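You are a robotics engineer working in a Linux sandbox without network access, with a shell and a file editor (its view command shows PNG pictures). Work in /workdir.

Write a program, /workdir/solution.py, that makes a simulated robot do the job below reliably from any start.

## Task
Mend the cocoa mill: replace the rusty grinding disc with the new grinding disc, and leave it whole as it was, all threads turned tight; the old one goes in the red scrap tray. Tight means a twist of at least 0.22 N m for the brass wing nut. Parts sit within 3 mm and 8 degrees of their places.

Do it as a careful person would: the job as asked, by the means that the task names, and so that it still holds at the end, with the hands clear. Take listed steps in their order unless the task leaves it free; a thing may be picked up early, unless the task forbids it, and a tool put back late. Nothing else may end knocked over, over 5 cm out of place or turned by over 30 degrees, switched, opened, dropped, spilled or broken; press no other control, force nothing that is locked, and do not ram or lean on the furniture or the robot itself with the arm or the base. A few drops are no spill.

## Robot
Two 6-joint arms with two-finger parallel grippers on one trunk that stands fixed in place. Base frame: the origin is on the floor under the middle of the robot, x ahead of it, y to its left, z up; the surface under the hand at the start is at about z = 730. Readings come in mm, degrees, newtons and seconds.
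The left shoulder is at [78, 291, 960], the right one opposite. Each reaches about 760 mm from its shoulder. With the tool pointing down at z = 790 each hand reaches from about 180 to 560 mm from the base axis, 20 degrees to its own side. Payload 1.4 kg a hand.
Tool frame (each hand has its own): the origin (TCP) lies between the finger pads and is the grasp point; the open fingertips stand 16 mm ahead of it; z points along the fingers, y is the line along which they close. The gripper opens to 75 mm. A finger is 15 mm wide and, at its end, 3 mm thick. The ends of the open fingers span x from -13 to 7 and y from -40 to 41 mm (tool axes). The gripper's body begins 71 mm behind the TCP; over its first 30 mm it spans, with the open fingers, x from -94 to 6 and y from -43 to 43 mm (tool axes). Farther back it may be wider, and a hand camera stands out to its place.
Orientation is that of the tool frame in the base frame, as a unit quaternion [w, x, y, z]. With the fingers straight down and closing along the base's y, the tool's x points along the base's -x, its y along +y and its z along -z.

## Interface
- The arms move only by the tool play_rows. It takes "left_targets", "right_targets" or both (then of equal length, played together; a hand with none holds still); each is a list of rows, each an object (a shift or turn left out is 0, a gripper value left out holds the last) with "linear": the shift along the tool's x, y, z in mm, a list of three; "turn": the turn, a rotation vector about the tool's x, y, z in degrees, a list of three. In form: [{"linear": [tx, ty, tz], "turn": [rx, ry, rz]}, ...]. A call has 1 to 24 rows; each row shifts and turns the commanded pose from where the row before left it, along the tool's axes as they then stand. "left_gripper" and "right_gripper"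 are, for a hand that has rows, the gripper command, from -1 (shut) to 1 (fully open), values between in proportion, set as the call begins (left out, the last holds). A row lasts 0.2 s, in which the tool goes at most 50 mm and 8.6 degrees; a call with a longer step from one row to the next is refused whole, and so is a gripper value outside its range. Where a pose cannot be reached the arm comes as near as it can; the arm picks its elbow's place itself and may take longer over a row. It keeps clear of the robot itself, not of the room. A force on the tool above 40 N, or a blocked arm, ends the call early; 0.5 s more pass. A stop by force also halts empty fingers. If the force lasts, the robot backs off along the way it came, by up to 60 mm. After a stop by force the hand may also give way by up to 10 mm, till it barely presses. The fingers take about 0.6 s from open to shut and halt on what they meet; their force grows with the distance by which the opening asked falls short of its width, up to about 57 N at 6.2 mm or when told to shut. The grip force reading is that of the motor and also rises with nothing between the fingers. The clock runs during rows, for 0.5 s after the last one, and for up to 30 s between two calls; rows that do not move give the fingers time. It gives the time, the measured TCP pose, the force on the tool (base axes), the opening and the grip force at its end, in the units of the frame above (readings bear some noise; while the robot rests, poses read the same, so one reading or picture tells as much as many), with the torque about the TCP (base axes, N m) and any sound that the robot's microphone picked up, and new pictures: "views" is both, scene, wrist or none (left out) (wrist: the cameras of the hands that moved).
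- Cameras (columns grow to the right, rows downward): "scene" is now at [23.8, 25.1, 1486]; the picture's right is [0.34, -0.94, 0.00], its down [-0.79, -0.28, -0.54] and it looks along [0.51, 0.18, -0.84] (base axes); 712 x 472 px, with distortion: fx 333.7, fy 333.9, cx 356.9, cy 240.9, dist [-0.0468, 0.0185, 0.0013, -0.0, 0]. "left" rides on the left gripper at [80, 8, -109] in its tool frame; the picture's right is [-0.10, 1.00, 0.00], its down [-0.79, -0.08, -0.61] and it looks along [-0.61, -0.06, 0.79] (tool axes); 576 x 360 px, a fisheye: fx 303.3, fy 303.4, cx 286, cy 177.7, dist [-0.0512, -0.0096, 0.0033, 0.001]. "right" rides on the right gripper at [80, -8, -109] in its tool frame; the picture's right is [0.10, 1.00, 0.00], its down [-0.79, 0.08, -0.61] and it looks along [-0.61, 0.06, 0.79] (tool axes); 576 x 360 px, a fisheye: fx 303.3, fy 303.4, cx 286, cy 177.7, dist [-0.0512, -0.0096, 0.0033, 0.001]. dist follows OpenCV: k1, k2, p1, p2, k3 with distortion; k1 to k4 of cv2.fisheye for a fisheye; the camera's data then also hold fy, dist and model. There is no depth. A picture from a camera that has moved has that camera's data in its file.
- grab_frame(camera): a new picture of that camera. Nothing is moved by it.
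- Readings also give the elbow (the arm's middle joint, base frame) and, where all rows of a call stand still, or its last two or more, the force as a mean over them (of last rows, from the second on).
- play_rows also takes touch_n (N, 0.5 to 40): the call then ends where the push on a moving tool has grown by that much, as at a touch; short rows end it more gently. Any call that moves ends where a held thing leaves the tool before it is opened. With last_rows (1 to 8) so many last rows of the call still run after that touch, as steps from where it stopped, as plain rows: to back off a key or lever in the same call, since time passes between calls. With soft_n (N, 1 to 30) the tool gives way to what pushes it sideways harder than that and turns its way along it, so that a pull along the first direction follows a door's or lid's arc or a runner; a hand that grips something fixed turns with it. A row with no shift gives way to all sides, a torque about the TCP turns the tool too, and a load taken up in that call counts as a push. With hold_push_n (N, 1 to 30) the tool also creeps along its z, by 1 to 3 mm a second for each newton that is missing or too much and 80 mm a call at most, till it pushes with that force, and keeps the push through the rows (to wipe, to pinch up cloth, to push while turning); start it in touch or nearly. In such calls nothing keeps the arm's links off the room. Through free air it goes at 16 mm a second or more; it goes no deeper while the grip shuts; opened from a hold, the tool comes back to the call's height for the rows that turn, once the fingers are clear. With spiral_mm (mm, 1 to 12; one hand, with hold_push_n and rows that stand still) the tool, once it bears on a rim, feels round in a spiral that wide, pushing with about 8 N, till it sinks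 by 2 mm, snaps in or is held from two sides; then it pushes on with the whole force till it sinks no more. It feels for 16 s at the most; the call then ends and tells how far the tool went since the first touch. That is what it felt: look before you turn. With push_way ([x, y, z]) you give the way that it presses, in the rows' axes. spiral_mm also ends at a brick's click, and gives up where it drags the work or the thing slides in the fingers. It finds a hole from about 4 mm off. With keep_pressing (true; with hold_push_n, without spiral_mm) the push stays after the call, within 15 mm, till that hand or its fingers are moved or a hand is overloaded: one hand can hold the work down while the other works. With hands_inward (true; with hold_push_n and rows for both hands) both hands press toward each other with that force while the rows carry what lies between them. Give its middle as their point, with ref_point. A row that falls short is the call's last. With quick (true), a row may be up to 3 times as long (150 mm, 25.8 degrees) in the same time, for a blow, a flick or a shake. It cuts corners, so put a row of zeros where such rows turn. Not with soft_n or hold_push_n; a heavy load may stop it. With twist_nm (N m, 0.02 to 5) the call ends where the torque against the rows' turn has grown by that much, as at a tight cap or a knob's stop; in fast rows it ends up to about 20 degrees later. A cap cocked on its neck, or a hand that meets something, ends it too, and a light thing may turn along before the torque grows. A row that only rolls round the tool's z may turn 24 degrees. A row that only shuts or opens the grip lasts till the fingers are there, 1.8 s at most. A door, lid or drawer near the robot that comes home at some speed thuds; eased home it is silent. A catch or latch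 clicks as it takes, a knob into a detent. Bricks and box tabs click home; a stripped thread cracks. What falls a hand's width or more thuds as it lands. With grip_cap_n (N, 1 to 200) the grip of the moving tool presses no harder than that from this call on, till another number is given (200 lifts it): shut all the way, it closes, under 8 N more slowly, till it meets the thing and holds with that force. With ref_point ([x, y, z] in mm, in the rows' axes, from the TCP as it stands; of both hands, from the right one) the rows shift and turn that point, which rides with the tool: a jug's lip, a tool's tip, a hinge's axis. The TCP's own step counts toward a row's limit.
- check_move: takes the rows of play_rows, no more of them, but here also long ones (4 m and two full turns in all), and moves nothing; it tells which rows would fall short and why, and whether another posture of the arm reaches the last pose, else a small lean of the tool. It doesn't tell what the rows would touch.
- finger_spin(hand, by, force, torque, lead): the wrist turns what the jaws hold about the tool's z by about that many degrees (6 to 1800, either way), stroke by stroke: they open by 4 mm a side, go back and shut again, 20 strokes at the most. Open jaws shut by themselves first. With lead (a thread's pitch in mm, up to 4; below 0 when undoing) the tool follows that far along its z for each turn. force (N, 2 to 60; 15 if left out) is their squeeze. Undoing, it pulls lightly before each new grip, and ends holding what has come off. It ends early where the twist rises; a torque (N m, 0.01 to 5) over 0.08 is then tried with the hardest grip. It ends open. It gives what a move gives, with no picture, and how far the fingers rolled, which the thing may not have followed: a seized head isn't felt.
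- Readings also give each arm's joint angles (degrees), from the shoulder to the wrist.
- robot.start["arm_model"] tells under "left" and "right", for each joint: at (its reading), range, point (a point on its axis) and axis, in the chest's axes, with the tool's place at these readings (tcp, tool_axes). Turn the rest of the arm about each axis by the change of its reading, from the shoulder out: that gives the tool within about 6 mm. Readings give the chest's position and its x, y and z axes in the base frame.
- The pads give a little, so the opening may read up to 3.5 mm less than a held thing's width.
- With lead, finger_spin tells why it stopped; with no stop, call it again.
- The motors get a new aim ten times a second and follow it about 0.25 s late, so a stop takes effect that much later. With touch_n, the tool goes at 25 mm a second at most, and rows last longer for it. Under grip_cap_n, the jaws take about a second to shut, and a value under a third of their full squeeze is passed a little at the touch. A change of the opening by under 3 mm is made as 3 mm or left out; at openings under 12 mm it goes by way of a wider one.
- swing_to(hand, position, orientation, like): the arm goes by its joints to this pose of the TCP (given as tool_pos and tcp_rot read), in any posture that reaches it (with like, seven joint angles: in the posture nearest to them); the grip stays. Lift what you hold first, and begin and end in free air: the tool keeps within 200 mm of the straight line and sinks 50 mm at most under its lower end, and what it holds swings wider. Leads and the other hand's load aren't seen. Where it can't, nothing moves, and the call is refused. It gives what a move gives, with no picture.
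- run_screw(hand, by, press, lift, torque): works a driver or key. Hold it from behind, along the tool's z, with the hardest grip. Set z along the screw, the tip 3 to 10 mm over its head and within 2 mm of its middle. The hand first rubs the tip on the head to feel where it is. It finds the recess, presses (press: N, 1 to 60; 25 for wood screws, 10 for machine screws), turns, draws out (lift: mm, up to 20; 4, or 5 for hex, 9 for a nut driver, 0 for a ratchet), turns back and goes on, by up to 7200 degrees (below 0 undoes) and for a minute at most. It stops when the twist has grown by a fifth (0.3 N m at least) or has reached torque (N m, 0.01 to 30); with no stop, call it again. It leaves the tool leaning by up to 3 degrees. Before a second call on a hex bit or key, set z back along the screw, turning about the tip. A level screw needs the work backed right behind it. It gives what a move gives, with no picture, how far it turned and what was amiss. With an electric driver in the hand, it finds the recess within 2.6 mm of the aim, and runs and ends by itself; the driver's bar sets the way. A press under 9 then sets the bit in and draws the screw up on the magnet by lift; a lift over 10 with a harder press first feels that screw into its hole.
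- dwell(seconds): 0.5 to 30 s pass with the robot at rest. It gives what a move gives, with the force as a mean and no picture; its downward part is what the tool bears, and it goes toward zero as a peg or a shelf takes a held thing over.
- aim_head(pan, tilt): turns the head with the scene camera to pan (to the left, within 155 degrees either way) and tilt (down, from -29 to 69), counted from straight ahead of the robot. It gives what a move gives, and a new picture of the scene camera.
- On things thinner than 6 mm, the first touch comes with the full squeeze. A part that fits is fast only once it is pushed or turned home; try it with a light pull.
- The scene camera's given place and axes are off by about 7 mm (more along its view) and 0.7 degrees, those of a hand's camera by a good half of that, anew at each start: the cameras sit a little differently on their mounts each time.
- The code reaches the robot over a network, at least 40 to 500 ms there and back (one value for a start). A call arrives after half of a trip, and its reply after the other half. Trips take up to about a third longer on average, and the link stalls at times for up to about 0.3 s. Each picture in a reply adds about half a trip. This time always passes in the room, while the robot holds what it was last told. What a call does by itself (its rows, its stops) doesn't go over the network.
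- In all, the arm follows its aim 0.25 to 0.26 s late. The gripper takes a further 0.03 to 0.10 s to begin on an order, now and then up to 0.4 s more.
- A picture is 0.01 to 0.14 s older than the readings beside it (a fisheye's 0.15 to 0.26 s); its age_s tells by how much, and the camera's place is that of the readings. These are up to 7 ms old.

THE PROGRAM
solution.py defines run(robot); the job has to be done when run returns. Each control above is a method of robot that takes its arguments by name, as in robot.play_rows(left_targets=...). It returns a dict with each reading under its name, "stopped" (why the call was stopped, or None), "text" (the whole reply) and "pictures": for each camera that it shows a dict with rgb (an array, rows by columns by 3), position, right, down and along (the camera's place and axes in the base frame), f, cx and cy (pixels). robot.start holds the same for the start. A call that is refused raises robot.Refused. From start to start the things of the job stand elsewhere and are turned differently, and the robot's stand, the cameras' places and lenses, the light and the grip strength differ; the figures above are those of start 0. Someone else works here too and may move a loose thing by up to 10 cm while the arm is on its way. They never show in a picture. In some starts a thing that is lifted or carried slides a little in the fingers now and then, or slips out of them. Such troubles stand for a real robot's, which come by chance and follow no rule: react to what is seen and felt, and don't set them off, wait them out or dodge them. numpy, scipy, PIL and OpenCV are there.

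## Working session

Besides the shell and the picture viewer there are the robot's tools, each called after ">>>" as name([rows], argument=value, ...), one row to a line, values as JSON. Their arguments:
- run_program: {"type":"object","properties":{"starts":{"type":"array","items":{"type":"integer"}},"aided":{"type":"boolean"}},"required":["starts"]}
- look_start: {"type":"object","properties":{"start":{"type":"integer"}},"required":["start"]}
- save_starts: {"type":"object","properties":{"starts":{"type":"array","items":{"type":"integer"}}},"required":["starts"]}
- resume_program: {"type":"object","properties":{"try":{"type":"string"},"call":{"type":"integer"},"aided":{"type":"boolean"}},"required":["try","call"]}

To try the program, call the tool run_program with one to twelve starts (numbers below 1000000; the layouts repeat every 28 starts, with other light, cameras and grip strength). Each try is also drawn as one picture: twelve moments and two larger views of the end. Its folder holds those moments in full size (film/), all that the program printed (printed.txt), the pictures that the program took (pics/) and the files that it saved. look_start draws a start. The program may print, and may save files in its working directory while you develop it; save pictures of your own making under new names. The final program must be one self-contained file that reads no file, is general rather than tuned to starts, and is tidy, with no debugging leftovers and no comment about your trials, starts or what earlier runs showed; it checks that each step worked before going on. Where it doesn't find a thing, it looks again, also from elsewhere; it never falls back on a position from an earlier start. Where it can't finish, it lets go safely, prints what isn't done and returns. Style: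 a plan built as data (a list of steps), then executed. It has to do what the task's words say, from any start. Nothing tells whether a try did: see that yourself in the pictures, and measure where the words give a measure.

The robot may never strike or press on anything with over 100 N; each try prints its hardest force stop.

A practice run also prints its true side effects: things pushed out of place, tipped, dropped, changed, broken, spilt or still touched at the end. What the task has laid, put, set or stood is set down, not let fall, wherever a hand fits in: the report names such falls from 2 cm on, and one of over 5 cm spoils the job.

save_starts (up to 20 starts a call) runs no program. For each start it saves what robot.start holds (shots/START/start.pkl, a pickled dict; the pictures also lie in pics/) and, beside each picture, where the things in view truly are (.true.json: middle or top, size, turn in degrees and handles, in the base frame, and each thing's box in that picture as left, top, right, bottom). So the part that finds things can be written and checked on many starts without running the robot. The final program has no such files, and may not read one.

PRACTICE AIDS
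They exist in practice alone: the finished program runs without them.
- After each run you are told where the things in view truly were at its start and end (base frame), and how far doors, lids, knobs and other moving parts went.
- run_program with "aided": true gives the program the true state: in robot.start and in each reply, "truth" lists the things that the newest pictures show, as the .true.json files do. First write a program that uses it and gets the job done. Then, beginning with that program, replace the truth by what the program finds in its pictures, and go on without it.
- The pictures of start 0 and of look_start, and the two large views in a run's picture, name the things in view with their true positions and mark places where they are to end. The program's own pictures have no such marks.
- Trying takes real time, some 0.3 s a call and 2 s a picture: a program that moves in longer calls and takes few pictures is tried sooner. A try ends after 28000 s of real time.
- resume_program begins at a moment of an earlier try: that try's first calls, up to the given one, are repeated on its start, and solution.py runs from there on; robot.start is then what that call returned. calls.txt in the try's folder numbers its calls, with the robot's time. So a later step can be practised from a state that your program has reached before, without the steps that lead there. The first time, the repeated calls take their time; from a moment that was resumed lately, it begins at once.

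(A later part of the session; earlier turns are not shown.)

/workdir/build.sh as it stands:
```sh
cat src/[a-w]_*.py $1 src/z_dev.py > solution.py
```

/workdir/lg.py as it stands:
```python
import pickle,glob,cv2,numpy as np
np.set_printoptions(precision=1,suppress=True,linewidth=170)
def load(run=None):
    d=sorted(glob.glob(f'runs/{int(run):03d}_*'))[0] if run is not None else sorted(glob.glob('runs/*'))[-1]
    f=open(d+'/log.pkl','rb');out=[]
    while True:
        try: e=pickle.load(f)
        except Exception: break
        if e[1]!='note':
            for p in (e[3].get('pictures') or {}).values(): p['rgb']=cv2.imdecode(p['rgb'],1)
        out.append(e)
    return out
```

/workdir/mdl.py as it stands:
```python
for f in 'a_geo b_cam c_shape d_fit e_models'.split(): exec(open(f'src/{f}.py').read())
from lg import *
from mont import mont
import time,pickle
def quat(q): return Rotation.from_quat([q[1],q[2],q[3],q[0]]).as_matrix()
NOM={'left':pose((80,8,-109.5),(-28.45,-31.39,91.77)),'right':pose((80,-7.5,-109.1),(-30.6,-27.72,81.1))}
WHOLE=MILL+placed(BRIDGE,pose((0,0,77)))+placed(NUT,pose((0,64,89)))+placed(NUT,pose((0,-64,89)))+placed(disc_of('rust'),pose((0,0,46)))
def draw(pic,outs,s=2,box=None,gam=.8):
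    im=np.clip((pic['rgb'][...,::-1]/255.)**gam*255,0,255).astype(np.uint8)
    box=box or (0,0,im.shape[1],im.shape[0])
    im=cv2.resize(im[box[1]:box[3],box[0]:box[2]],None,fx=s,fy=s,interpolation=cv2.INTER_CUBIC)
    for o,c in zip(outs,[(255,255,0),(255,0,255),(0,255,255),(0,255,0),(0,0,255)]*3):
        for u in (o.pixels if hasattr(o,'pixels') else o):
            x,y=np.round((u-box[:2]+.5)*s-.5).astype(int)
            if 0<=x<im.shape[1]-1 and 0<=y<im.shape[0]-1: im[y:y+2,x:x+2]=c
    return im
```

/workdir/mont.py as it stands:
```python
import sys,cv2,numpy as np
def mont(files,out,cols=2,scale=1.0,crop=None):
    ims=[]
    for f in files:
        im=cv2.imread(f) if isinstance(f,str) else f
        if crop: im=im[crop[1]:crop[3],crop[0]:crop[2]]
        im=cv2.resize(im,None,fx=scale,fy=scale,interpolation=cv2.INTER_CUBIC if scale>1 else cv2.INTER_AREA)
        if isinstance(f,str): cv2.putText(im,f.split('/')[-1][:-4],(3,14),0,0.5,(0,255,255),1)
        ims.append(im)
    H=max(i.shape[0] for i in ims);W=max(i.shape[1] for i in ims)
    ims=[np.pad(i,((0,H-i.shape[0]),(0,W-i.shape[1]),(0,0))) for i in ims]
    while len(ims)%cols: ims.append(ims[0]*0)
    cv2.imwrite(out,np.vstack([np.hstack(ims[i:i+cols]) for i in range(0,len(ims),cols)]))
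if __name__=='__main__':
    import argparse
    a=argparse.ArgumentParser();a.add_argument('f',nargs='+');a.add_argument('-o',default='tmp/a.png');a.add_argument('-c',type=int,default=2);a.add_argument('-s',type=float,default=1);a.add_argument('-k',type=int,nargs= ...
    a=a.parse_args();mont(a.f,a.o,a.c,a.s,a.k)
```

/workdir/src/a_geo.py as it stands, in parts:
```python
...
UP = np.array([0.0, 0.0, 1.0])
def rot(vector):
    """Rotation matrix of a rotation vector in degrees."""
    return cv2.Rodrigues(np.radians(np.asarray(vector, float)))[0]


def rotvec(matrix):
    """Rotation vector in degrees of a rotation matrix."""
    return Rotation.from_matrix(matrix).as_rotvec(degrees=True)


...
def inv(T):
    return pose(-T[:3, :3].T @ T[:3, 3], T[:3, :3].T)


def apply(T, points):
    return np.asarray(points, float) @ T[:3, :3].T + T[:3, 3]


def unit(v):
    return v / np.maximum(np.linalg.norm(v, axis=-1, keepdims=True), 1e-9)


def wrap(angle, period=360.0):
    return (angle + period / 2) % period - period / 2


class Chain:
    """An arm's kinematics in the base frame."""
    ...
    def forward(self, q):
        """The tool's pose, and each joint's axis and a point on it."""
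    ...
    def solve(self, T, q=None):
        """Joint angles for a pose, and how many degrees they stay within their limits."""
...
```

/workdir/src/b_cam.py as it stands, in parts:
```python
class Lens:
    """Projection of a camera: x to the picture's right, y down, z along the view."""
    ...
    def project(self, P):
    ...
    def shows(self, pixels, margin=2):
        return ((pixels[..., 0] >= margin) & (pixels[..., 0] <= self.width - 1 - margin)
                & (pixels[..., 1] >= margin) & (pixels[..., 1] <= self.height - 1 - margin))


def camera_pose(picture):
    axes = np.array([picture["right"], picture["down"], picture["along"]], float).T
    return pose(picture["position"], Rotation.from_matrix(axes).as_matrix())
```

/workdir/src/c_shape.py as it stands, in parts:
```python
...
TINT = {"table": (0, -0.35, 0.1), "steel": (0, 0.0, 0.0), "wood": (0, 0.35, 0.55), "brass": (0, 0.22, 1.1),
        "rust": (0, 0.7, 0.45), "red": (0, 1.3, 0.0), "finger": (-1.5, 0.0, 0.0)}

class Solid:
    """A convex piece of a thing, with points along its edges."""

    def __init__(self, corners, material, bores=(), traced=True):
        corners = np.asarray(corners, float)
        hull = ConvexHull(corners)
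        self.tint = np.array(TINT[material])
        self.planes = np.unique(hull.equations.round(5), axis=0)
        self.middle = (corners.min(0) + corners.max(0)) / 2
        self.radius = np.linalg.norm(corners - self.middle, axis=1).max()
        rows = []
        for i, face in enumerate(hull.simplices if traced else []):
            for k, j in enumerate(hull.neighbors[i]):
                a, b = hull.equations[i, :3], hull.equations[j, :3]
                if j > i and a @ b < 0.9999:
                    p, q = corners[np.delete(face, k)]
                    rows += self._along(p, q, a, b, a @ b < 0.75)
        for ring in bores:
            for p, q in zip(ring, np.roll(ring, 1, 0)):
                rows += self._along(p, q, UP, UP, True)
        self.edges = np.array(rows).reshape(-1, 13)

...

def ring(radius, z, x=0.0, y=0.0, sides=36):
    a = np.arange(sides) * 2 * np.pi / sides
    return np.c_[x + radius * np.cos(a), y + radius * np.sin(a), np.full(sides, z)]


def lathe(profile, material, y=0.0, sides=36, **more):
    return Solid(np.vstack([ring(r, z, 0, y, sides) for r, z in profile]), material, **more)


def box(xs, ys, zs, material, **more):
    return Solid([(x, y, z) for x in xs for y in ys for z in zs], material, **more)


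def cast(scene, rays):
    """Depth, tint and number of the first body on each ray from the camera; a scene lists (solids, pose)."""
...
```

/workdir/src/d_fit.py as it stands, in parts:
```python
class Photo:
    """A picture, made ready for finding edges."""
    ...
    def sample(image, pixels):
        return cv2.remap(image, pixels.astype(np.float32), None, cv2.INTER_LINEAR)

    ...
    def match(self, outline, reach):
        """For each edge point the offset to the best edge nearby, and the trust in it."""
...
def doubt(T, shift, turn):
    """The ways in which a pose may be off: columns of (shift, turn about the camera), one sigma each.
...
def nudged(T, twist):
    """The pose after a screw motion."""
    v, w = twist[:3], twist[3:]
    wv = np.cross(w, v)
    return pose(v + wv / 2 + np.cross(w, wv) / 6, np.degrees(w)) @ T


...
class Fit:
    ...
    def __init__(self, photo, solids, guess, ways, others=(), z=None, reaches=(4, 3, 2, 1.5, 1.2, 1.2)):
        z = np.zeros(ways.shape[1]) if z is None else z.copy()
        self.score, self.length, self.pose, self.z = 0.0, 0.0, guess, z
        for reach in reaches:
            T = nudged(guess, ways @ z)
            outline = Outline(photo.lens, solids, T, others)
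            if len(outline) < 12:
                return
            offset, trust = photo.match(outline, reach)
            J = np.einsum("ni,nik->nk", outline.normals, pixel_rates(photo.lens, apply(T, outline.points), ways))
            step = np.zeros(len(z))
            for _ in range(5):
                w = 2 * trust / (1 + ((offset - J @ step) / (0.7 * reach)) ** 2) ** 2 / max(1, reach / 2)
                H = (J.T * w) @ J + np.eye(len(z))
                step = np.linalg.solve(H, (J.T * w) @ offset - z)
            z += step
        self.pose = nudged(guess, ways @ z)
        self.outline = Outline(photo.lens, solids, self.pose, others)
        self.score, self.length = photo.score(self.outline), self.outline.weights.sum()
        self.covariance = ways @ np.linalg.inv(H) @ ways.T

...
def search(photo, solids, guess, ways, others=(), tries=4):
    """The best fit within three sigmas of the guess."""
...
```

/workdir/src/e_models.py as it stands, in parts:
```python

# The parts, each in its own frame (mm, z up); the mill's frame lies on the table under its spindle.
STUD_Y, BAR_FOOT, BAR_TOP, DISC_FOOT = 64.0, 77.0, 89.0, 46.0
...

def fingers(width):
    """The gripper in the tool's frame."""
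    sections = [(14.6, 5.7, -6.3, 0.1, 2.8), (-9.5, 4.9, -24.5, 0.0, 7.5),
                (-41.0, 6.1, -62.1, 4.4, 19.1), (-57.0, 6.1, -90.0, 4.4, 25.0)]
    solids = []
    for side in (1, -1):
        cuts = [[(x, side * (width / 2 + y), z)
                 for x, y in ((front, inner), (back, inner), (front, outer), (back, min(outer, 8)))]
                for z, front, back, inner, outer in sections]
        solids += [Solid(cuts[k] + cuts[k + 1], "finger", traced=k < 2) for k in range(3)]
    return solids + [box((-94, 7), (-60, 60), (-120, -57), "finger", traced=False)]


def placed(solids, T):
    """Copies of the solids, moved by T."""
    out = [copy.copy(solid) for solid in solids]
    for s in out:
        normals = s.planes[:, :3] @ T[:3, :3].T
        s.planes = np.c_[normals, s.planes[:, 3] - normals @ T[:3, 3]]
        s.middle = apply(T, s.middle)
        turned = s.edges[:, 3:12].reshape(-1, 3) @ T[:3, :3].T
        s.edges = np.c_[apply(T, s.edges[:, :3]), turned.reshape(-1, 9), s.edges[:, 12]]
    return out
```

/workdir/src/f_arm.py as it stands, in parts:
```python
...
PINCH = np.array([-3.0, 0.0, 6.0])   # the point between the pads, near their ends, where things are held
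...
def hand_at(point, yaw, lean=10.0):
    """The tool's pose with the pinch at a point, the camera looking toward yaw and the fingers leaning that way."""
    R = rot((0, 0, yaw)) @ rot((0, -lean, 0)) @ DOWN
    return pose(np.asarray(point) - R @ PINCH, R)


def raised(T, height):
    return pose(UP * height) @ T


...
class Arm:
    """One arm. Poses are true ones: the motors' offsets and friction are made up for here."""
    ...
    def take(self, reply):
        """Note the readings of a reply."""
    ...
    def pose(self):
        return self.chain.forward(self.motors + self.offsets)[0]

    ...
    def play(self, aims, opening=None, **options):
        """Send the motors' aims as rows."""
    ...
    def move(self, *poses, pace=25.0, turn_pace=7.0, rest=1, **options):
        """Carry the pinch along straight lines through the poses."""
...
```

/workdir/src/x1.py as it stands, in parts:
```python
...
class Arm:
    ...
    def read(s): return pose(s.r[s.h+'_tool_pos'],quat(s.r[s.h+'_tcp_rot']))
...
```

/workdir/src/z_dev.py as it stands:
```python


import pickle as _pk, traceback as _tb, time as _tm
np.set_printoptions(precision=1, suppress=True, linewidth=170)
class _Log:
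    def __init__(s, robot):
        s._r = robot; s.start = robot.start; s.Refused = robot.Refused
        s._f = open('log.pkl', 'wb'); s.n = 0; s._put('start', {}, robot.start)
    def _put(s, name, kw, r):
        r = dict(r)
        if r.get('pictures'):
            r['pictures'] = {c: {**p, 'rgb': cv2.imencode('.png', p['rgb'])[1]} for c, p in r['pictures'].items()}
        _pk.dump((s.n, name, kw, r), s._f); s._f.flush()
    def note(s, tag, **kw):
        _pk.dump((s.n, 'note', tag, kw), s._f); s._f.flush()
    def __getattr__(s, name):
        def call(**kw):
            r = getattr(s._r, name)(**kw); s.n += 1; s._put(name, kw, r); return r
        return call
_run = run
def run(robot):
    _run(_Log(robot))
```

```bash
cd /workdir && cat > src/x5.py <<'E'

import re
def odd(r): return [l[:260] for l in r['text'].split('\n') if not re.match(r'(clock|left_|right_|chest|head|truth|(left|right) joints)',l)]
def run(robot):
    np.set_printoptions(precision=2)
    L,R=Arm(robot,'left'),Arm(robot,'right')
    def lag(a): return a.chain.solve(a.aim,a.motors)[0]-a.motors
    def chk(a,*poses):
        rows=[];last=a.aim
        for T in poses:
            s=inv(last)@T;last=T;rows.append({'linear':s[:3,3].tolist(),'turn':rotvec(s[:3,:3]).tolist()})
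        return robot.check_move(**{a.side+'_targets':rows})
    def swing(a,T):
        x,y,z,w=Rotation.from_matrix(T[:3,:3]).as_quat()
        r=robot.swing_to(hand=a.side,position=T[:3,3].tolist(),orientation=[w,x,y,z]);a.take(r);a.aim=T;a.goal=T;print('swing',odd(r),lag(a),r['clock'])
    def updown(a):
        T=a.goal;l=[]
        for d in ((0,20,-30),(0,0,0),(30,0,0),(0,0,0)):
            a.move(pose(d)@T,pace=10);l.append(lag(a)-a.lead*a.friction)
        print(' bias',np.mean(l,0),'err',a.pinch-apply(T,PINCH))
    R.move(hand_at((280,-380,950),0));updown(R);swing(R,hand_at((280,-380,940),0));updown(R)
    swing(L,hand_at((280,380,950),0));updown(L)
    r=chk(R,hand_at((300,-100,900),0),hand_at((300,-100,760),0));print({k:v for k,v in r.items() if k!='text'},r['text'][:400])
    r=chk(R,hand_at((300,-100,900),0),hand_at((230,-100,760),0));print({k:v for k,v in r.items() if k!='text'},r['text'][:600])
    ok=r['text']
    for y in (-100,-250):
      for yaw,lean in ((0,10),(0,0),(0,-15),(45,10),(90,10),(135,10),(-90,10)):
        row=[]
        for z in (745,770,800,850):
            lo,hi=120,340
            for i in range(5):
                m=(lo+hi)/2;t=chk(R,hand_at((360,y,900),yaw,lean),hand_at((360,y,z),yaw,lean),hand_at((m,y,z),yaw,lean))['text']
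                if 'short' in t: lo=m
                else: hi=m
            row.append(round(hi))
        print(y,yaw,lean,row)
    T=hand_at((330,-100,760),0);R.move(raised(T,150),raised(T,10));updown0=lag(R)
    print('stop',R.move(raised(T,-50),pace=3,touch_n=5),odd(R.reply),R.force,R.pinch)
    R.play([R.aim]*3);print(R.force,R.pinch);R.move(raised(T,70));updown(R)
    R.move(hand_at((230,-100,790),0));print(odd(R.reply),R.pinch);R.aim=R.read;R.goal=R.pose;R.move(raised(T,70));updown(R)
E
sh build.sh src/x5.py; python3 -c "
import json
for s in (12,):
  for t in json.load(open(f'shots/{s}/pics/000_scene.true.json'))['things']: print(t['name'],t.get('centre'))"; python3 - <<'E'
import json,pickle
for s in range(28):
    T={}
    for c in ['scene','left','right']:
        for t in json.load(open(f'/workdir/shots/{s}/pics/000_{c}.true.json'))['things']:
            if 'centre' in t: T[t['name']]=t
    g=lambda n:[round(v) for v in T[n]['centre'][:2]]+[round(T[n]['yaw'])] if n in T else None
    print(s,g('mill bridge')[:2],g('new grinding disc'),g('red scrap tray'),end=' | ' if s%2==0 else '\n')
E
```

```text
new grinding disc [509.0, -90.0, 742.0]
mill bridge [390.0, 61.0, 819.0]
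brass wing nut [390.0, 125.0, 830.0]
brass wing nut [390.0, -3.0, 830.0]
rusty grinding disc [390.0, 61.0, 788.0]
red scrap tray None
quince paste [290.0, -169.0, 739.0]
red scrap tray [390.0, 236.0, 741.0]
pink gift box left inner wall [320.0, -246.0, 731.0]
amaranth bar [430.0, -179.0, 739.0]
pink gift box left wall top [320.0, -274.0, 731.0]
pink gift box left front ear [242.0, -307.0, 731.0]
pink gift box left outer wall [320.0, -302.0, 731.0]
pink gift box left back ear [398.0, -307.0, 731.0]
pink gift box left lid wing [480.0, -317.0, 731.0]
pink gift box front wall [241.0, -414.0, 731.0]
0 [440, 61] [585, -25, 112] [440, 236, -90] | 1 [340, -39] [467, -174, 149] [340, 136, -90]
2 [390, -89] [505, -177, 163] [390, 86, -90] | 3 [390, 11] [547, -132, 78] [390, 186, -90]
4 [440, 11] [589, -219, -78] [440, 186, -90] | 5 [440, -139] [574, -252, 30] [440, 36, -90]
6 [390, -39] [535, -271, -9] [390, 136, -90] | 7 [440, -139] [494, -281, -7] [440, 36, -90]
8 [390, -89] [508, -231, -14] [390, 86, -90] | 9 [340, 11] [482, 48, 12] [340, 186, -90]
10 [390, -89] [508, -184, 164] [390, 86, -90] | 11 [440, 61] [593, -47, 10] [440, 236, -90]
12 [390, 61] [509, -90, 84] [390, 236, -90] | 13 [440, -39] [490, -177, -56] [440, 136, -90]
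14 [490, -139] [619, -280, -6] [490, 36, -90] | 15 [440, 11] [330, -93, -131] [440, 186, -90]
16 [440, -39] [572, -167, -77] [440, 136, -90] | 17 [440, 11] [579, -180, -171] [440, 186, -90]
18 [390, 61] [536, -9, 66] [390, 236, -90] | 19 [390, -89] [530, -136, 143] [390, 86, -90]
20 [390, 11] [528, -118, 83] [390, 186, -90] | 21 [390, -39] [509, -135, -20] [426, 117, -24]
22 [390, -89] [532, -217, 143] [390, 86, -90] | 23 [390, -89] [537, -296, -40] [390, 86, -90]
24 [440, 61] [579, -94, 97] [440, 236, -90] | 25 [390, -89] [502, -214, -161] [390, 86, -90]
26 [390, -89] [509, -222, 2] [398, 73, 85] | 27 [490, -39] [399, -168, -53] [490, 136, -90]
```

>>> run_program(starts=[14])

```text
start 14: the program ran to its end; ended at 98 s after 311 calls; force stops 0; side effects: none; picture: runs/008_start14/film.png
truly, at the start (base frame, mm): new grinding disc middle [619.0, -280.0, 742.0], turned -6.0 degrees; mill bridge middle [490.0, -139.0, 819.0], turned -90.0 degrees; brass wing nut middle [490.0, -75.0, 830.0], turned -90.0 degrees; brass wing nut middle [490.0, -203.0, 830.0], turned -90.0 degrees; rusty grinding disc middle [490.0, -139.0, 788.0], turned -90.0 degrees; red scrap tray top [490.0, 36.0, 734.0], turned -90.0 degrees; quince paste middle [390.0, -369.0, 739.0], turned 174.0 degrees; red scrap tray middle [490.0, 36.0, 741.0], turned -90.0 degrees; pink gift box left inner wall middle [420.0, -446.0, 731.0], turned to 0.0 degrees (shut 90.0, open 0.0); amaranth bar middle [530.0, -379.0, 739.0], turned -173.0 degrees; pink gift box left wall top middle [420.0, -474.0, 731.0], turned to 0.0 degrees (shut 90.0, open 0.0); pink gift box left front ear middle [342.0, -507.0, 731.0], turned to -0.0 degrees (shut 90.0, open 0.0); pink gift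 box left outer wall middle [420.0, -502.0, 731.0], turned to -0.0 degrees (shut 90.0, open 0.0); pink gift box left back ear middle [498.0, -507.0, 731.0], turned to 0.0 degrees (shut 90.0, open 0.0)
truly, at the end (base frame, mm): new grinding disc middle [619.0, -280.0, 742.0], turned -6.0 degrees; mill bridge middle [490.0, -139.0, 819.0], turned -90.0 degrees; brass wing nut middle [490.0, -75.0, 830.0], turned -90.0 degrees; brass wing nut middle [490.0, -203.0, 830.0], turned -90.0 degrees; rusty grinding disc middle [490.0, -139.0, 788.0], turned -90.0 degrees; red scrap tray top [490.0, 36.0, 734.0], turned -90.0 degrees; red scrap tray middle [490.0, 36.0, 741.0], turned -90.0 degrees; quince paste middle [390.0, -369.0, 739.0], turned 174.0 degrees; amaranth bar middle [530.0, -379.0, 739.0], turned -173.0 degrees; pink gift box left inner wall middle [420.0, -446.0, 731.0], turned to 0.0 degrees (shut 90.0, open 0.0); pink gift box left wall top middle [420.0, -474.0, 731.0], turned to 0.0 degrees (shut 90.0, open 0.0); pink gift box left front ear middle [342.0, -507.0, 731.0], turned to -0.0 degrees (shut 90.0, open 0.0); pink gift box left outer wall middle [420.0, -502.0, 731.0], turned to -0.0 degrees (shut 90.0, open 0.0)
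truly, parts that move: pink gift box left inner wall turns from 90 (shut) to 0 (open) degrees: 0 at the start, 0 to 0 on the way, 0 at the end; pink gift box left wall top turns from 90 (shut) to 0 (open) degrees: 0 at the start, 0 to 0 on the way, 0 at the end; pink gift box left front ear turns from 90 (shut) to 0 (open) degrees: -0 at the start, -0 to -0 on the way, -0 at the end; pink gift box left outer wall turns from 90 (shut) to 0 (open) degrees: -0 at the start, -0 to -0 on the way, -0 at the end; pink gift box left back ear turns from 90 (shut) to 0 (open) degrees: 0 at the start, 0 to 0 on the way, 0 at the end; pink gift box front wall turns from 90 (shut) to 0 (open) degrees: 0 at the start, 0 to 0 on the way, 0 at the end; pink gift box back wall turns from 90 (shut) to 0 (open) degrees: -0 at the start, -0 to -0 on the way, -0 at the end
 bias [-0.22  0.2  -0.56  0.13  0.   -0.22] err [-1.83  2.82 -1.1 ]
swing [] [-0.27  0.42  0.88 -1.12 -0.22 -0.15] 9.9
 bias [ 0.01  0.23 -0.18 -0.04  0.13  0.06] err [-2.53  1.53 -0.21]
swing [] [-0.22 -0.8   0.58 -1.44 -1.26 -2.5 ] 18.1
 bias [-0.1  -0.12  0.05 -0.16 -0.1   0.09] err [-2.15 -0.11 -0.32]
{'stopped': None, 'every row is in reach': '', 'pictures': {}} every row is in reach
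{'stopped': None, 'right hand would fall short': "row 2 (row 2: the arm would meet the robot's body; short by 7.0 mm and 0.0 degrees; no clear posture reaches the last pose from here; it does with the tool turned by [-10.0, 11.0, -2.0] degrees about the base axes)", 'pictures': {}} right hand would fall short: row 2 (row 2: the arm would meet the robot's body; short by 7.0 mm and 0.0 degrees; no clear posture reaches the last pose from here; it does with the tool turned by [-10.0, 11.0, -2.0] degrees about the base axes)
-100 0 10 [292, 189, 182, 175]
-100 0 0 [258, 175, 175, 175]
-100 0 -15 [168, 168, 175, 175]
-100 45 10 [258, 223, 223, 202]
-100 90 10 [223, 223, 223, 209]
-100 135 10 [264, 264, 244, 202]
-100 -90 10 [340, 340, 340, 340]
-250 0 10 [292, 230, 216, 244]
-250 0 0 [258, 196, 216, 223]
-250 0 -15 [168, 168, 182, 182]
-250 45 10 [258, 223, 223, 202]
-250 90 10 [223, 223, 223, 209]
-250 135 10 [340, 340, 340, 340]
-250 -90 10 [223, 223, 223, 209]
stop stopped in row 13 (right hand): the force on the tool changed by as much as was asked; the commanded pose now lies on the row's line, as far along as the tool got ["stopped in row 13 (right hand): the force on the tool changed by as much as was asked; the commanded pose now lies on the row's line, as far along as the tool got"] [ 0.1 -1.   1.3] [ 325.64 -100.12  741.77]
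[-0.3 -0.6  1. ] [ 325.64 -100.02  741.87]
 bias [-0.07 -0.28 -0.07  0.02 -0.04 -0.11] err [-2.45 -0.53 -2.92]
[] [ 224.65 -101.96  785.98]
 bias [ 0.29  1.38 -0.65  0.6   0.05  0.03] err [-0.12 -1.13  3.68]
```

```bash
cd /workdir && python3 - <<'E'
import re
s=open('src/e_models.py').read()
a=s.index('# The parts');b=s.index('def fingers')
s=s[:a]+'''# The parts, each in its own frame: millimetres, z up, the origin in the middle of its foot.
TABLE_Z = 730.0
STUD_Y, STUD_TOP, POST_TOP, BAR_TOP, STONE_TOP, SPINDLE_TOP, TRAY_FLOOR = 64.0, 97.0, 66.0, 89.0, 46.0, 59.0, 4.0


def wing(side):
    a = np.arange(16) * np.pi / 8
    edge = [(7, 3), (7, 11), *zip(15.2 + 6.1 * np.cos(a), 17 + 6.1 * np.sin(a))]
    return Solid([(x, side * y, z) for x in (-2.1, 2.1) for y, z in edge], "brass")


def disc_of(material):
    return [lathe([(45, 0), (45, 5.5)], material, sides=72), lathe([(15, 5.5), (15, 24)], material)]


def squares(sections, material, rounding=0.0):
    """A solid through squares, each given by its half width and height."""
    arc = np.radians([0, 30, 60, 90])
    return Solid([(a * (half - rounding * (1 - np.cos(t))), b * (half - rounding * (1 - np.sin(t))), z)
                  for half, z in sections for a in (1, -1) for b in (1, -1) for t in arc], material)


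NUT = [lathe([(9, 0), (9, 11)], "brass", bores=[ring(4.2, 11, sides=16)]), wing(1), wing(-1)]
TRAY = [squares([(61, 0), (62, 21)], "red", rounding=8)]
BRIDGE = [box((-11, 11), (-75, 75), (11, 23), "steel", bores=[ring(4.5, 23, y, 16) for y in (STUD_Y, -STUD_Y)]),
          lathe([(11.4, 35.3), (11.4, 46)], "steel"),
          lathe([(7, 23), (7, 35.3)], "steel", sides=12, traced=False)]
MILL = [box((-59.7, 59.7), (-75, 75), (0, 14), "wood"),
        lathe([(28, 14), (47, 39.8), (45, 45.4)], "steel", sides=72),
        squares([(6, 45), (6, 56.8), (3.8, SPINDLE_TOP)], "steel"),
        Solid(np.vstack([ring(r, x, sides=24)[:, ::-1] + 21.3 * UP for r, x in ((10.8, 40), (19.3, 84))]), "steel")]
for _y in (STUD_Y, -STUD_Y):
    BRIDGE += [lathe([(9.5, 0), (9.5, 11)], "steel", _y)]
    MILL += [box((-12, 12), np.sign(_y) * np.array([75, 98]), (0, 1.6), "steel"),
             box((-8.5, 8.5), np.sign(_y) * np.array([40, 60]), (26, 38.4), "steel"),
             lathe([(9.4, 23), (9.4, POST_TOP)], "steel", _y),
             lathe([(3.9, POST_TOP), (3.9, STUD_TOP - 1), (3.1, STUD_TOP)], "steel", _y, sides=24)]


'''+s[b:]
open('src/e_models.py','w').write(s)
s=open('src/c_shape.py').read()
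s=s.replace("def ring(radius, z, x=0.0, y=0.0, sides=36):","def ring(radius, z, y=0.0, sides=36):").replace("np.c_[x + radius","np.c_[radius").replace("ring(r, z, 0, y, sides)","ring(r, z, y, sides)")
s=s.replace("        hull = ConvexHull(corners)\n","        hull = ConvexHull(corners)\n        self.corners = corners[hull.vertices]\n")
open('src/c_shape.py','w').write(s)
s=open('src/e_models.py').read()
s=s.replace("s.middle = apply(T, s.middle)","s.middle, s.corners = apply(T, s.middle), apply(T, s.corners)")
open('src/e_models.py','w').write(s)
s=open('mdl.py').read().replace("pose((0,0,77))","pose((0,0,66))");open('mdl.py','w').write(s)
E
cat > t14.py <<'E'
from mdl import *
import json
np.set_printoptions(precision=2)
def truth(s):
    T={}
    for c in ['scene','left','right']:
        for t in json.load(open(f'shots/{s}/pics/000_{c}.true.json'))['things']:
            if 'centre' in t: T[t['name']]=t
    return T
if __name__=='__main__':
  D={};ims=[]
  gx,gy=np.meshgrid(np.arange(750,140,-2.5),np.arange(450,-550,-2.5),indexing='ij')
  for s in range(28):
    st=pickle.load(open(f'shots/{s}/start.pkl','rb'));p=st['pictures']['scene'];lens=Lens(p);ph=Photo(p,lens);C=inv(camera_pose(p));T=truth(s)
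    def at(P):
        f=ph.sample(ph.features,lens.project(apply(C,P))[None])[0];return np.median(f,0)
    M=np.array(T['mill bridge']['centre'])*[1,1,0]+[0,0,730]
    c=lambda n,r,z:ring(r,0)+np.r_[T[n]['centre'][:2],730+z]
    tab=at(M+ring(25,0)+(-120,0,0));D.setdefault('table',[]).append(tab)
    for k,P in dict(wood=M+np.c_[np.full(20,-50),np.linspace(-60,60,20),np.full(20,14)],red=c('red scrap tray',30,4),new=c('new grinding disc',28,6) if 'new grinding disc' in T else None,rust=M+ring(30,52),bar=M+np.c_[np.zeros(20),np.linspace(-45,45,20),np.full(20,89)],table2=M+ring(20,0)+(150,120,0),table3=M+ring(15,0)+(0,-150,0)).items():
        if P is not None: D.setdefault(k,[]).append(at(P)-tab)
    if s in (0,5,9,14,15,21,23,27): ims.append(ph.sample(p['rgb'][...,::-1].copy(),lens.project(apply(C,np.dstack([gx,gy,gx*0+735])))))
  for k,v in D.items(): print(k,np.percentile(v,[15,50,85],axis=0).T.round(2).tolist())
  mont(ims,'tmp/a.png',4,1.2)
E
python3 t14.py
```

```text
table [[4.24, 4.37, 4.51], [-0.27, -0.23, -0.21], [0.14, 0.17, 0.2]]
wood [[-0.44, -0.25, -0.12], [0.49, 0.53, 0.55], [0.31, 0.34, 0.36]]
red [[-0.5, 0.1, 0.18], [0.56, 1.05, 1.11], [-0.09, -0.08, -0.06]]
new [[-0.39, 0.17, 0.32], [0.22, 0.23, 0.25], [-0.08, -0.05, -0.02]]
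rust [[-0.55, -0.44, -0.34], [0.46, 0.58, 0.62], [0.05, 0.13, 0.15]]
bar [[0.14, 0.4, 0.48], [0.21, 0.22, 0.26], [-0.1, -0.08, -0.04]]
table2 [[-1.02, -0.79, 0.18], [0.02, 0.21, 0.26], [-0.07, -0.04, -0.03]]
table3 [[-0.01, 0.1, 0.21], [0.01, 0.02, 0.06], [-0.02, -0.01, 0.0]]
```

View /workdir/tmp/a.png

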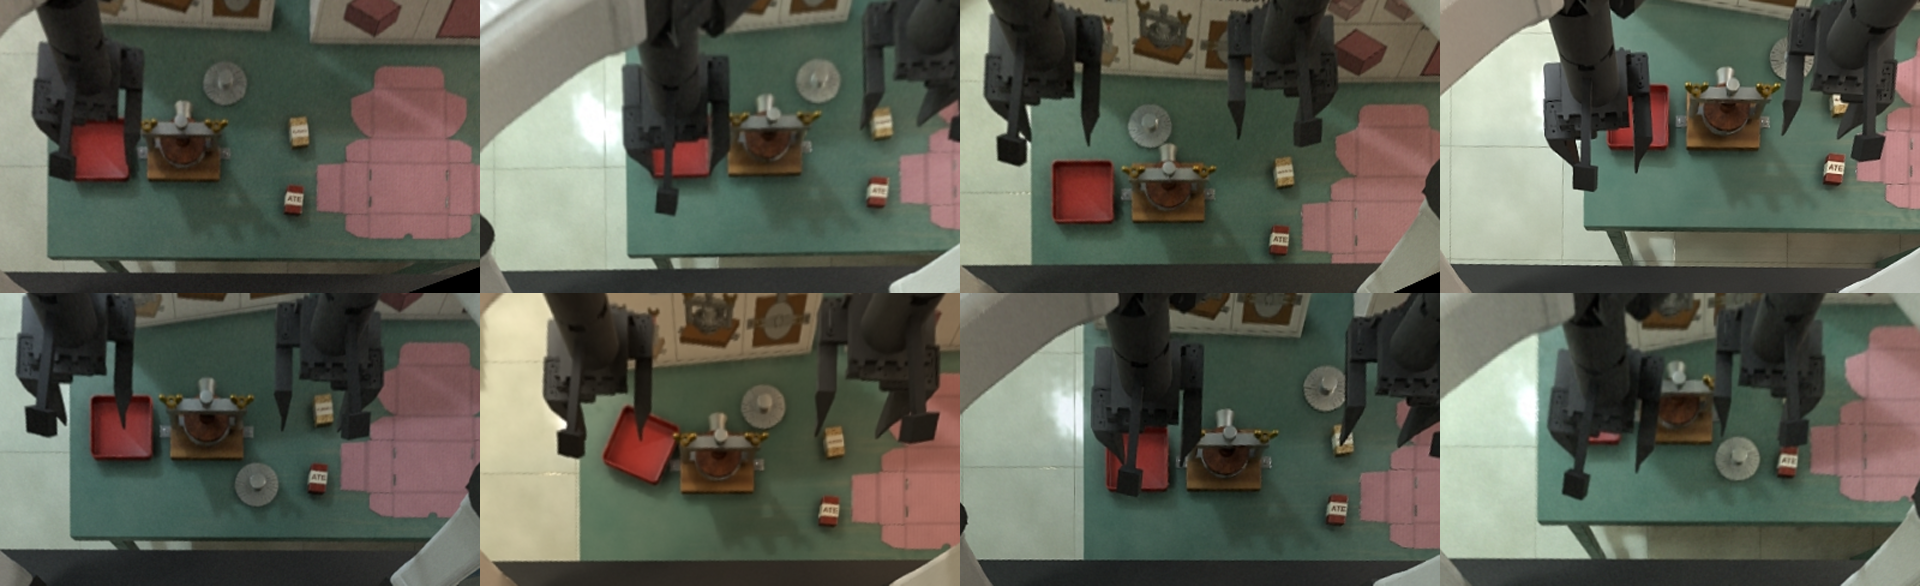

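```bash
cd /workdir && python3 - <<'E'
s=open('src/c_shape.py').read()
a=s.index('TINT = ');b=s.index('class Solid')
s=s[:a]+'''TINT = {"table": (0, -0.27, 0.07), "steel": (0, 0.0, 0.0), "wood": (0, 0.32, 0.45), "brass": (0, 0.2, 0.9),
        "rust": (0, 0.5, 0.25), "red": (0, 0.95, 0.0), "finger": (-1.5, 0.0, 0.0)}


'''+s[b:]
open('src/c_shape.py','w').write(s)
s=open('src/d_fit.py').read()
s=s.replace("self.covariance = ways @ np.linalg.inv(H) @ ways.T","self.covariance = np.linalg.inv(H)")
open('src/d_fit.py','w').write(s)
E
cat > src/f_arm.py <<'E'


DOWN = np.diag([-1.0, 1.0, -1.0])
PINCH = np.array([-3.0, 0.0, 6.0])   # the point between the pads, near their ends, where things are held
FULL_OPENING = 75.0
STIFFNESS = np.array([1.4, 1.4, 1.4, 0.17, 0.17, 0.17])   # of the joints, N m per degree


def hand_at(point, yaw, lean=10.0):
    """The tool's pose with the pinch at a point, the camera looking toward yaw and the fingers leaning that way."""
    R = rot((0, 0, yaw)) @ rot((0, -lean, 0)) @ DOWN
    return pose(np.asarray(point) - R @ PINCH, R)


def raised(T, height):
    return pose(UP * height) @ T


def turned(T, centre, angle):
    """The pose after a turn about the upright through centre."""
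    return pose(centre, (0, 0, angle)) @ pose(-np.asarray(centre)) @ T


def heading(T):
    """The yaw of a tool's pose, as in hand_at, or of a part's pose."""
    return np.degrees(np.arctan2(-T[0, 1], T[1, 1]))


class Trouble(Exception):
    """A step went wrong."""


class Arm:
    """One arm. Poses are true ones: the motors' offsets, friction and sag are made up for here."""

    def __init__(self, robot, side):
        self.robot, self.side = robot, side
        self.chain = Chain(robot.start, side)
        self.friction = np.array([0.35, 1.1, 1.1, 0.7, 0.55, 0.7])   # degrees by which a moving joint trails
        self.offsets, self.bias, self.lead = np.zeros((3, 6))
        self.holds, self.load = None, 0.0
        self.take(robot.start)
        self.aim, self.goal = self.read, self.pose
        picture = robot.start["pictures"][side]
        self.lens = Lens(picture)
        self.mount = search(Photo(picture, self.lens), fingers(self.width), inv(camera_pose(picture)) @ self.read,
                            doubt(np.eye(4), (2.5, 2.5, 4.5), 0.25)).pose

    def take(self, reply):
        """Note the readings of a reply."""
        w, x, y, z = reply[self.side + "_tcp_rot"]
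        self.read = pose(reply[self.side + "_tool_pos"], Rotation.from_quat([x, y, z, w]).as_matrix())
        self.motors = self.chain.solve(self.read, np.array(reply[self.side + "_joint angles"])[Chain.USED])[0]
        self.width = reply[self.side + "_width"]
        self.force = np.array(reply[self.side + "_contact_force"])
        self.torque = np.array(reply[self.side + "_wrist_torque"])

    @property
    def pose(self):
        return self.chain.forward(self.motors + self.offsets)[0]

    @property
    def pinch(self):
        return apply(self.pose, PINCH)

    @property
    def miss(self):
        """How far the pinch is from where it was last sent."""
        return self.pinch - apply(self.goal, PINCH)

    def seen_at(self, T):
        """Take T for the tool's true pose."""
        miss = self.goal @ inv(self.pose)
        self.offsets = self.chain.solve(T, self.motors + self.offsets)[0] - self.motors
        self.goal = miss @ self.pose

    def bearing(self, point):
        return np.degrees(np.arctan2(*(point[:2] - self.chain.base[:2])[::-1]))

    def swivel(self, T):
        """How far the hand is turned from looking away from the shoulder."""
        return wrap(heading(T) - self.bearing(apply(T, PINCH)))

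    def room(self, T):
        """How many degrees the joints would stay within their limits at this pose."""
        turn = self.chain.axes[0, 2]
        q, margin = self.chain.solve(T, [turn * self.bearing(T[:3, 3]), 35, 80, 60, 90, -turn * self.swivel(T)])
        return min(margin, (q[2] - 20) / 2)

    def rows(self, aims):
        steps = [inv(a) @ b for a, b in zip([self.aim, *aims], aims)]
        return {self.side + "_targets": [{"linear": s[:3, 3].tolist(), "turn": rotvec(s[:3, :3]).tolist()}
                                         for s in steps]}

    def reaches(self, poses):
        """Whether the robot itself finds the way through these poses free."""
        try:
            return "short" not in self.robot.check_move(**self.rows(poses))["text"]
        except self.robot.Refused:
            return False

    def play(self, aims, opening=None, **options):
        """Send the motors' aims as rows; a stop or a fall short of them is trouble."""
        aims = self.within_row_limits(aims, 3 if options.get("quick") else 1)
        if opening is not None:
            options[self.side + "_gripper"] = 2 * opening / FULL_OPENING - 1
        for first in range(0, len(aims), 24):
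            reply = self.robot.play_rows(**self.rows(aims[first:first + 24]), **options)
            self.aim = aims[:first + 24][-1]
            self.take(reply)
            if reply["stopped"] or "out of reach" in reply["text"]:
                self.aim, self.goal, self.lead = self.read, self.pose, np.zeros(6)
                raise Trouble(reply["stopped"] or "the arm could not reach a pose")

    def within_row_limits(self, aims, scale):
        out = []
        for last, aim in zip([self.aim, *aims], aims):
            shift, spin = aim[:3, 3] - last[:3, 3], rotvec(aim[:3, :3] @ last[:3, :3].T)
            n = int(max(np.linalg.norm(shift) / 48, np.linalg.norm(spin) / 8.4) / scale) + 1
            out += [pose(last[:3, 3] + shift * t, rot(spin * t) @ last[:3, :3]) for t in np.arange(1, n + 1) / n]
        return out

    def sag(self, q):
        """By how much each joint has to lead in order to bear the load."""
        T, points, axes = self.chain.forward(q)
        return self.bias + np.cross(axes, apply(T, PINCH) - points)[:, 2] / 1000 * self.load / STIFFNESS

    def move(self, *poses, pace=25.0, turn_pace=7.0, rest=1, free=True, **options):
        """Carry the pinch along straight lines through the poses; in free air, learn how the joints trail."""
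        q = self.chain.solve(self.goal, self.motors + self.offsets)[0]
        aims, last, lead, run = [], self.goal, self.lead, np.zeros(6)
        for T in poses:
            a, b, spin = apply(last, PINCH), apply(T, PINCH), rotvec(T[:3, :3] @ last[:3, :3].T)
            n = int(max(np.linalg.norm(b - a) / pace, np.linalg.norm(spin) / turn_pace)) + 1
            for t in np.arange(1, n + 1) / n:
                R = rot(spin * t) @ last[:3, :3]
                ahead, margin = self.chain.solve(pose(a + (b - a) * t - R @ PINCH, R), q)
                if margin < -8:
                    raise Trouble("a pose is out of reach")
                lead = np.clip(lead + (ahead - q) / 0.2, -1, 1)
                run = np.where(run * (ahead - q) > 0, run, 0) + ahead - q
                q = ahead
                aims.append(self.chain.forward(q - self.offsets + self.sag(q) + lead * self.friction)[0])
            last = T
        self.goal, self.lead = last, lead
        self.play(aims + aims[-1:] * rest, **options)
        if free:
            lack = np.where(np.abs(run) > 1.5, q - self.offsets - self.motors, 0).clip(-1.5, 1.5)
            self.bias = self.bias + 0.4 * lack
            self.friction = (self.friction + 0.15 * lead * lack).clip(0.1, 2.0)

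    def trim(self, T):
        """In free air, move each joint by what it lacks for the pose."""
        q = self.chain.solve(T, self.motors + self.offsets)[0]
        lack, sag = q - self.offsets - self.motors, self.sag(q)
        lag = self.chain.solve(self.aim, self.motors)[0] - self.motors - sag
        way = np.sign(lack) * (np.abs(lack) > [0.05, 0.08, 0.08, 0.12, 0.12, 0.25])
        push = np.where(way * lag > 0.5 * self.friction, lag, way * 0.85 * self.friction)
        lag = np.where(way == 0, lag, push + lack)
        self.goal = T
        self.play([self.chain.forward(self.motors + sag + lag)[0]] * 2)

    def shift(self, T, steps=1, **options):
        """Move the aim by as much as the goal moves, so that what a trim has won is kept."""
        q0 = self.chain.solve(self.goal, self.motors + self.offsets)[0]
        q1 = self.chain.solve(T, q0)[0]
        aim = self.chain.solve(self.aim, self.motors)[0]
        way = np.sign(q1 - q0) * (np.abs(q1 - q0) > 0.15)
        lag = aim - self.motors - self.sag(q0)
        aim += np.where(way * lag < 0.5 * self.friction, np.abs(way) * (way * 0.9 * self.friction - lag), 0)
        self.goal = T
        self.play([self.chain.forward(aim + (q1 - q0) * t)[0] for t in np.r_[1:steps + 1, steps] / steps], **options)

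    def grip(self, opening, rows=4):
        self.play([self.aim] * rows, opening)

    def swing(self, T):
        """Go to a pose in free air; the motors' aim is known exactly afterwards."""
        x, y, z, w = Rotation.from_matrix(T[:3, :3]).as_quat()
        reply = self.robot.swing_to(hand=self.side, position=T[:3, 3].tolist(), orientation=[w, x, y, z],
                                    like=np.insert(self.motors, 2, 0).tolist())
        self.take(reply)
        self.aim = self.read if reply["stopped"] else T
        self.goal, self.bias, self.lead = self.pose, np.zeros(6), np.zeros(6)
E
cat > src/g_view.py <<'E'


CELL = 3.0
GRID = np.dstack(np.meshgrid(np.arange(60, 780, CELL), np.arange(-560, 560, CELL), indexing="ij"))
MATERIALS = [name for name in TINT if name != "finger"]


def cells(points):
    """The rows and columns of the top view in which the points lie."""
    index = np.round((points[..., :2] - GRID[0, 0]) / CELL).astype(int).clip(0, np.array(GRID.shape[:2]) - 1)
    return index[..., 0], index[..., 1]


def on_table(xy, height=0.0):
    return np.concatenate([xy, np.full((*np.shape(xy)[:-1], 1), TABLE_Z + height)], -1)


class View:
    """A picture, with what is known of where it was taken from: world carries the base frame into the camera's."""

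    def __init__(self, picture, lens, world, ways, hand=()):
        self.photo, self.lens = Photo(picture, lens), lens
        self.world, self.ways, self.hand = world, ways, list(hand)

    def scene(self, things):
        return self.hand + [(thing.solids, self.world @ thing.pose) for thing in things]

    def fit(self, solids, T, shift=0.0, turn=0.0, among=()):
        """The best fit of a body near the pose T; it may be off by shift and turn, along and about its own axes."""
        own = doubt(self.world @ T, shift, turn)
        ways = np.hstack([self.ways, own[:, np.abs(own).any(0)]])
        return search(self.photo, solids, self.world @ T, ways, self.scene(among))

    def accept(self, fit):
        """Correct the view by a fit and return the body's pose."""
        self.world = nudged(self.world, self.ways @ fit.z[:6])
        self.ways = self.ways @ np.linalg.cholesky(np.minimum(3, 1 / np.linalg.eigvalsh(fit.covariance[:6, :6]).max())
                                                   * fit.covariance[:6, :6])
        return inv(self.world) @ fit.pose

    def top(self, height=0.0):
        """The picture's tints as from above, against steel, and where it shows the table's plane at all."""
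        P = apply(self.world, on_table(GRID, height))
        pixels = self.lens.project(P)
        shown = self.lens.shows(pixels) & (unit(P)[..., 2] > 0.55) & (inv(self.world)[2, 3] - TABLE_Z
                                                                       > 0.35 * np.linalg.norm(P, axis=-1))
        shown[shown] = cast(self.hand, unit(P[shown]))[2] < 0
        tint = self.photo.sample(self.photo.features, pixels)[..., 1:]
        known = tint[shown]
        table = np.median(known[known[:, 0] <= np.percentile(known[:, 0], 30)], 0)
        for _ in range(3):
            apart = np.linalg.norm(known - table, axis=1)
            table = known[apart <= max(0.1, apart.min())].mean(0)
        return tint - table + TINT["table"][1:], shown

    def candidates(self, solids, poses, radius, count=3):
        """Shift each of the poses over the table, by up to radius, to where the body's colours fit best."""
        height = min(np.ptp(apply(poses[0], np.vstack([s.corners for s in solids]))[:, 2]) / 2, 14)
        tint, shown = self.top(height)
        tints = np.array([TINT[name] for name in MATERIALS])
        like = np.exp(-np.linalg.norm(tint[..., None, :] - tints[:, 1:], axis=-1) / 0.05)
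        like = (like / like.sum(-1, keepdims=True) * shown[..., None]).astype(np.float32)
        size = max(np.linalg.norm(s.corners, axis=1).max() for s in solids) + 20
        steps = np.arange(-int(size / CELL), int(size / CELL) + 1) * CELL
        patch = np.dstack(np.meshgrid(steps, steps, indexing="ij"))
        found = []
        for T in poses:
            rays = unit(apply(self.world, on_table(patch + T[:2, 3], height))).reshape(-1, 3)
            _, seen, body = cast([(solids, self.world @ T)], rays)
            seen, body = seen.reshape(*patch.shape[:2], 3), (body == 0).reshape(patch.shape[:2])
            rim = ndimage.binary_dilation(body, iterations=3) & ~ndimage.binary_dilation(body)
            score = 0
            for k, material in enumerate(tints):
                weight = 0.65 * (body & (seen == material).all(-1)) / body.sum() if k else 0.35 * rim / rim.sum()
                if weight.any():
                    score = score + cv2.filter2D(like[..., k], -1, weight, borderType=cv2.BORDER_CONSTANT)
            score = score * (np.linalg.norm(GRID - T[:2, 3], axis=-1) < radius)
            for _ in range(2):
                best = np.unravel_index(score.argmax(), score.shape)
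                found.append((score[best], pose((*GRID[best], T[2, 3]), T[:3, :3])))
                score[np.linalg.norm(GRID - GRID[best], axis=-1) < 30] = 0
        return sorted(found, key=lambda item: -item[0])[:count]
E
cat > t15.py <<'E'
from t14 import *
exec(open('src/f_arm.py').read());exec(open('src/g_view.py').read())
import sys
for s in range(0,28):
    st=pickle.load(open(f'shots/{s}/start.pkl','rb'));p=st['pictures']['scene'];lens=Lens(p);T=truth(s);out=[]
    v=View(p,lens,inv(camera_pose(p)),doubt(np.eye(4),(4,4,6),.5));t=time.time();d=0
    for name,S,per,key in (('mill',WHOLE,360,'mill bridge'),('tray',TRAY,90,'red scrap tray'),('disc',disc_of('steel'),15,'new grinding disc')):
        c=v.candidates(S,[pose((420,0,730),(0,0,y)) for y in range(0,per,15)],400)
        F=[v.fit(S,P,(4,4,0),(0,0,8*(per>15))) for _,P in c];k=int(np.argmax([f.score+a for f,(a,_) in zip(F,c)]))
        P=v.accept(F[k]) if name=='mill' else inv(v.world)@F[k].pose
        e=P[:2,3]-T[key]['centre'][:2] if key in T else np.zeros(2)
        if name=='mill':d=e
        out.append('%s %.2f %.2f %s %.0f'%(name,c[k][0],F[k].score,np.round(e-(0 if name=='mill' else d)),heading(P)))
    print(s,*out,'%.1fs'%(time.time()-t),sep=' | ')
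E
python3 t15.py
```

```text
0 | mill 0.78 0.62 [-6.  6.] -0 | tray 0.52 0.66 [-0.  8.] 3 | disc 0.89 0.63 [1. 0.] 0 | 2.7s
1 | mill 0.74 0.63 [ 2. -7.] -0 | tray 0.54 0.83 [ 1. -1.] -0 | disc 0.92 0.70 [1. 1.] -0 | 2.6s
2 | mill 0.79 0.66 [11. -6.] -0 | tray 0.55 0.61 [  2. -13.] 0 | disc 0.80 0.54 [ 2. -1.] -0 | 2.5s
3 | mill 0.81 0.68 [-1. 10.] 0 | tray 0.66 0.86 [0. 1.] 1 | disc 0.94 0.68 [1. 2.] -0 | 2.4s
4 | mill 0.68 0.52 [ 3. -7.] -0 | tray 0.35 0.21 [-164. -115.] 4 | disc 0.73 0.28 [ -5. 289.] 0 | 2.4s
5 | mill 0.70 0.58 [ 6. -6.] 1 | tray 0.39 0.43 [-66.  -5.] 14 | disc 0.92 0.62 [ 3. -1.] -0 | 2.4s
6 | mill 0.76 0.56 [20.  4.] -0 | tray 0.40 0.48 [-40.  -0.] 1 | disc 0.75 0.34 [4. 5.] -0 | 2.3s
7 | mill 0.57 0.62 [-11.   7.] -1 | tray 0.38 0.42 [-13.  -5.] 78 | disc 0.47 0.29 [-143.  -81.] 0 | 2.5s
8 | mill 0.78 0.60 [7. 6.] 0 | tray 0.43 0.46 [-26.   0.] 1 | disc 0.79 0.41 [1. 2.] 0 | 2.4s
9 | mill 0.75 0.66 [5. 5.] 0 | tray 0.75 0.89 [-0.  0.] 0 | disc 0.79 0.60 [-0.  1.] 0 | 2.5s
10 | mill 0.75 0.66 [-3. -5.] -0 | tray 0.49 0.54 [-14.   3.] 9 | disc 0.92 0.69 [ 1. -1.] -0 | 2.7s
11 | mill 0.74 0.62 [-1. -6.] 0 | tray 0.46 0.67 [-5. -3.] 8 | disc 0.82 0.44 [ 3. -1.] 0 | 2.8s
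12 | mill 0.79 0.66 [10. 11.] 1 | tray 0.60 0.82 [-2.  2.] 1 | disc 0.76 0.39 [ 77. 331.] 0 | 2.9s
13 | mill 0.81 0.66 [-6. 10.] 0 | tray 0.57 0.85 [0. 1.] 0 | disc 0.82 0.43 [ 1. -0.] 0 | 2.9s
14 | mill 0.73 0.67 [ 6. -0.] -1 | tray 0.35 0.57 [1. 0.] 90 | disc 0.79 0.40 [ 0. -3.] -0 | 3.1s
15 | mill 0.82 0.66 [23.  8.] -0 | tray 0.62 0.85 [2. 1.] -0 | disc 0.94 0.68 [-1.  0.] -0 | 3.0s
16 | mill 0.70 0.56 [ 2. -7.] -1 | tray 0.35 0.19 [-164. -146.] -1 | disc 0.83 0.48 [ 2. -2.] -0 | 3.1s
17 | mill 0.81 0.68 [-1. -4.] 0 | tray 0.64 0.78 [ 0. -0.] 0 | disc 0.75 0.34 [ -7. 391.] 0 | 3.5s
18 | mill 0.80 0.66 [-1. 11.] -0 | tray 0.64 0.86 [1. 2.] 0 | disc 0.87 0.68 [1. 1.] 0 | 3.1s
19 | mill 0.77 0.64 [-3.  6.] 0 | tray 0.48 0.73 [ 0. -2.] 0 | disc 0.80 0.51 [-1.  0.] 0 | 2.6s
20 | mill 0.81 0.66 [-0. -0.] 0 | tray 0.71 0.85 [-0.  0.] 1 | disc 0.85 0.44 [1. 1.] -0 | 2.7s
21 | mill 0.74 0.62 [ 2. -4.] 0 | tray 0.62 0.82 [0. 0.] 66 | disc 0.90 0.69 [ 1. -1.] -0 | 2.6s
22 | mill 0.77 0.65 [0. 9.] -0 | tray 0.56 0.60 [ 1. -1.] -1 | disc 0.73 0.33 [-0.  4.] -0 | 3.1s
23 | mill 0.76 0.57 [ 7. -9.] 0 | tray 0.42 0.65 [-7. -0.] -0 | disc 0.88 0.65 [ 4. -4.] 0 | 3.2s
24 | mill 0.77 0.64 [3. 0.] 0 | tray 0.64 0.88 [2. 1.] -0 | disc 0.92 0.66 [ 2. -1.] -0 | 3.2s
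25 | mill 0.74 0.65 [-4. -5.] -0 | tray 0.48 0.65 [-1. -0.] 3 | disc 0.93 0.70 [ 2. -2.] -0 | 3.3s
26 | mill 0.76 0.65 [-8.  0.] -0 | tray 0.50 0.48 [-32.   0.] -5 | disc 0.88 0.51 [-2. -0.] -0 | 3.3s
27 | mill 0.59 0.46 [ 7. -1.] 0 | tray 0.35 0.20 [-165. -181.] -0 | disc 0.92 0.67 [-0. -1.] -0 | 3.2s
```

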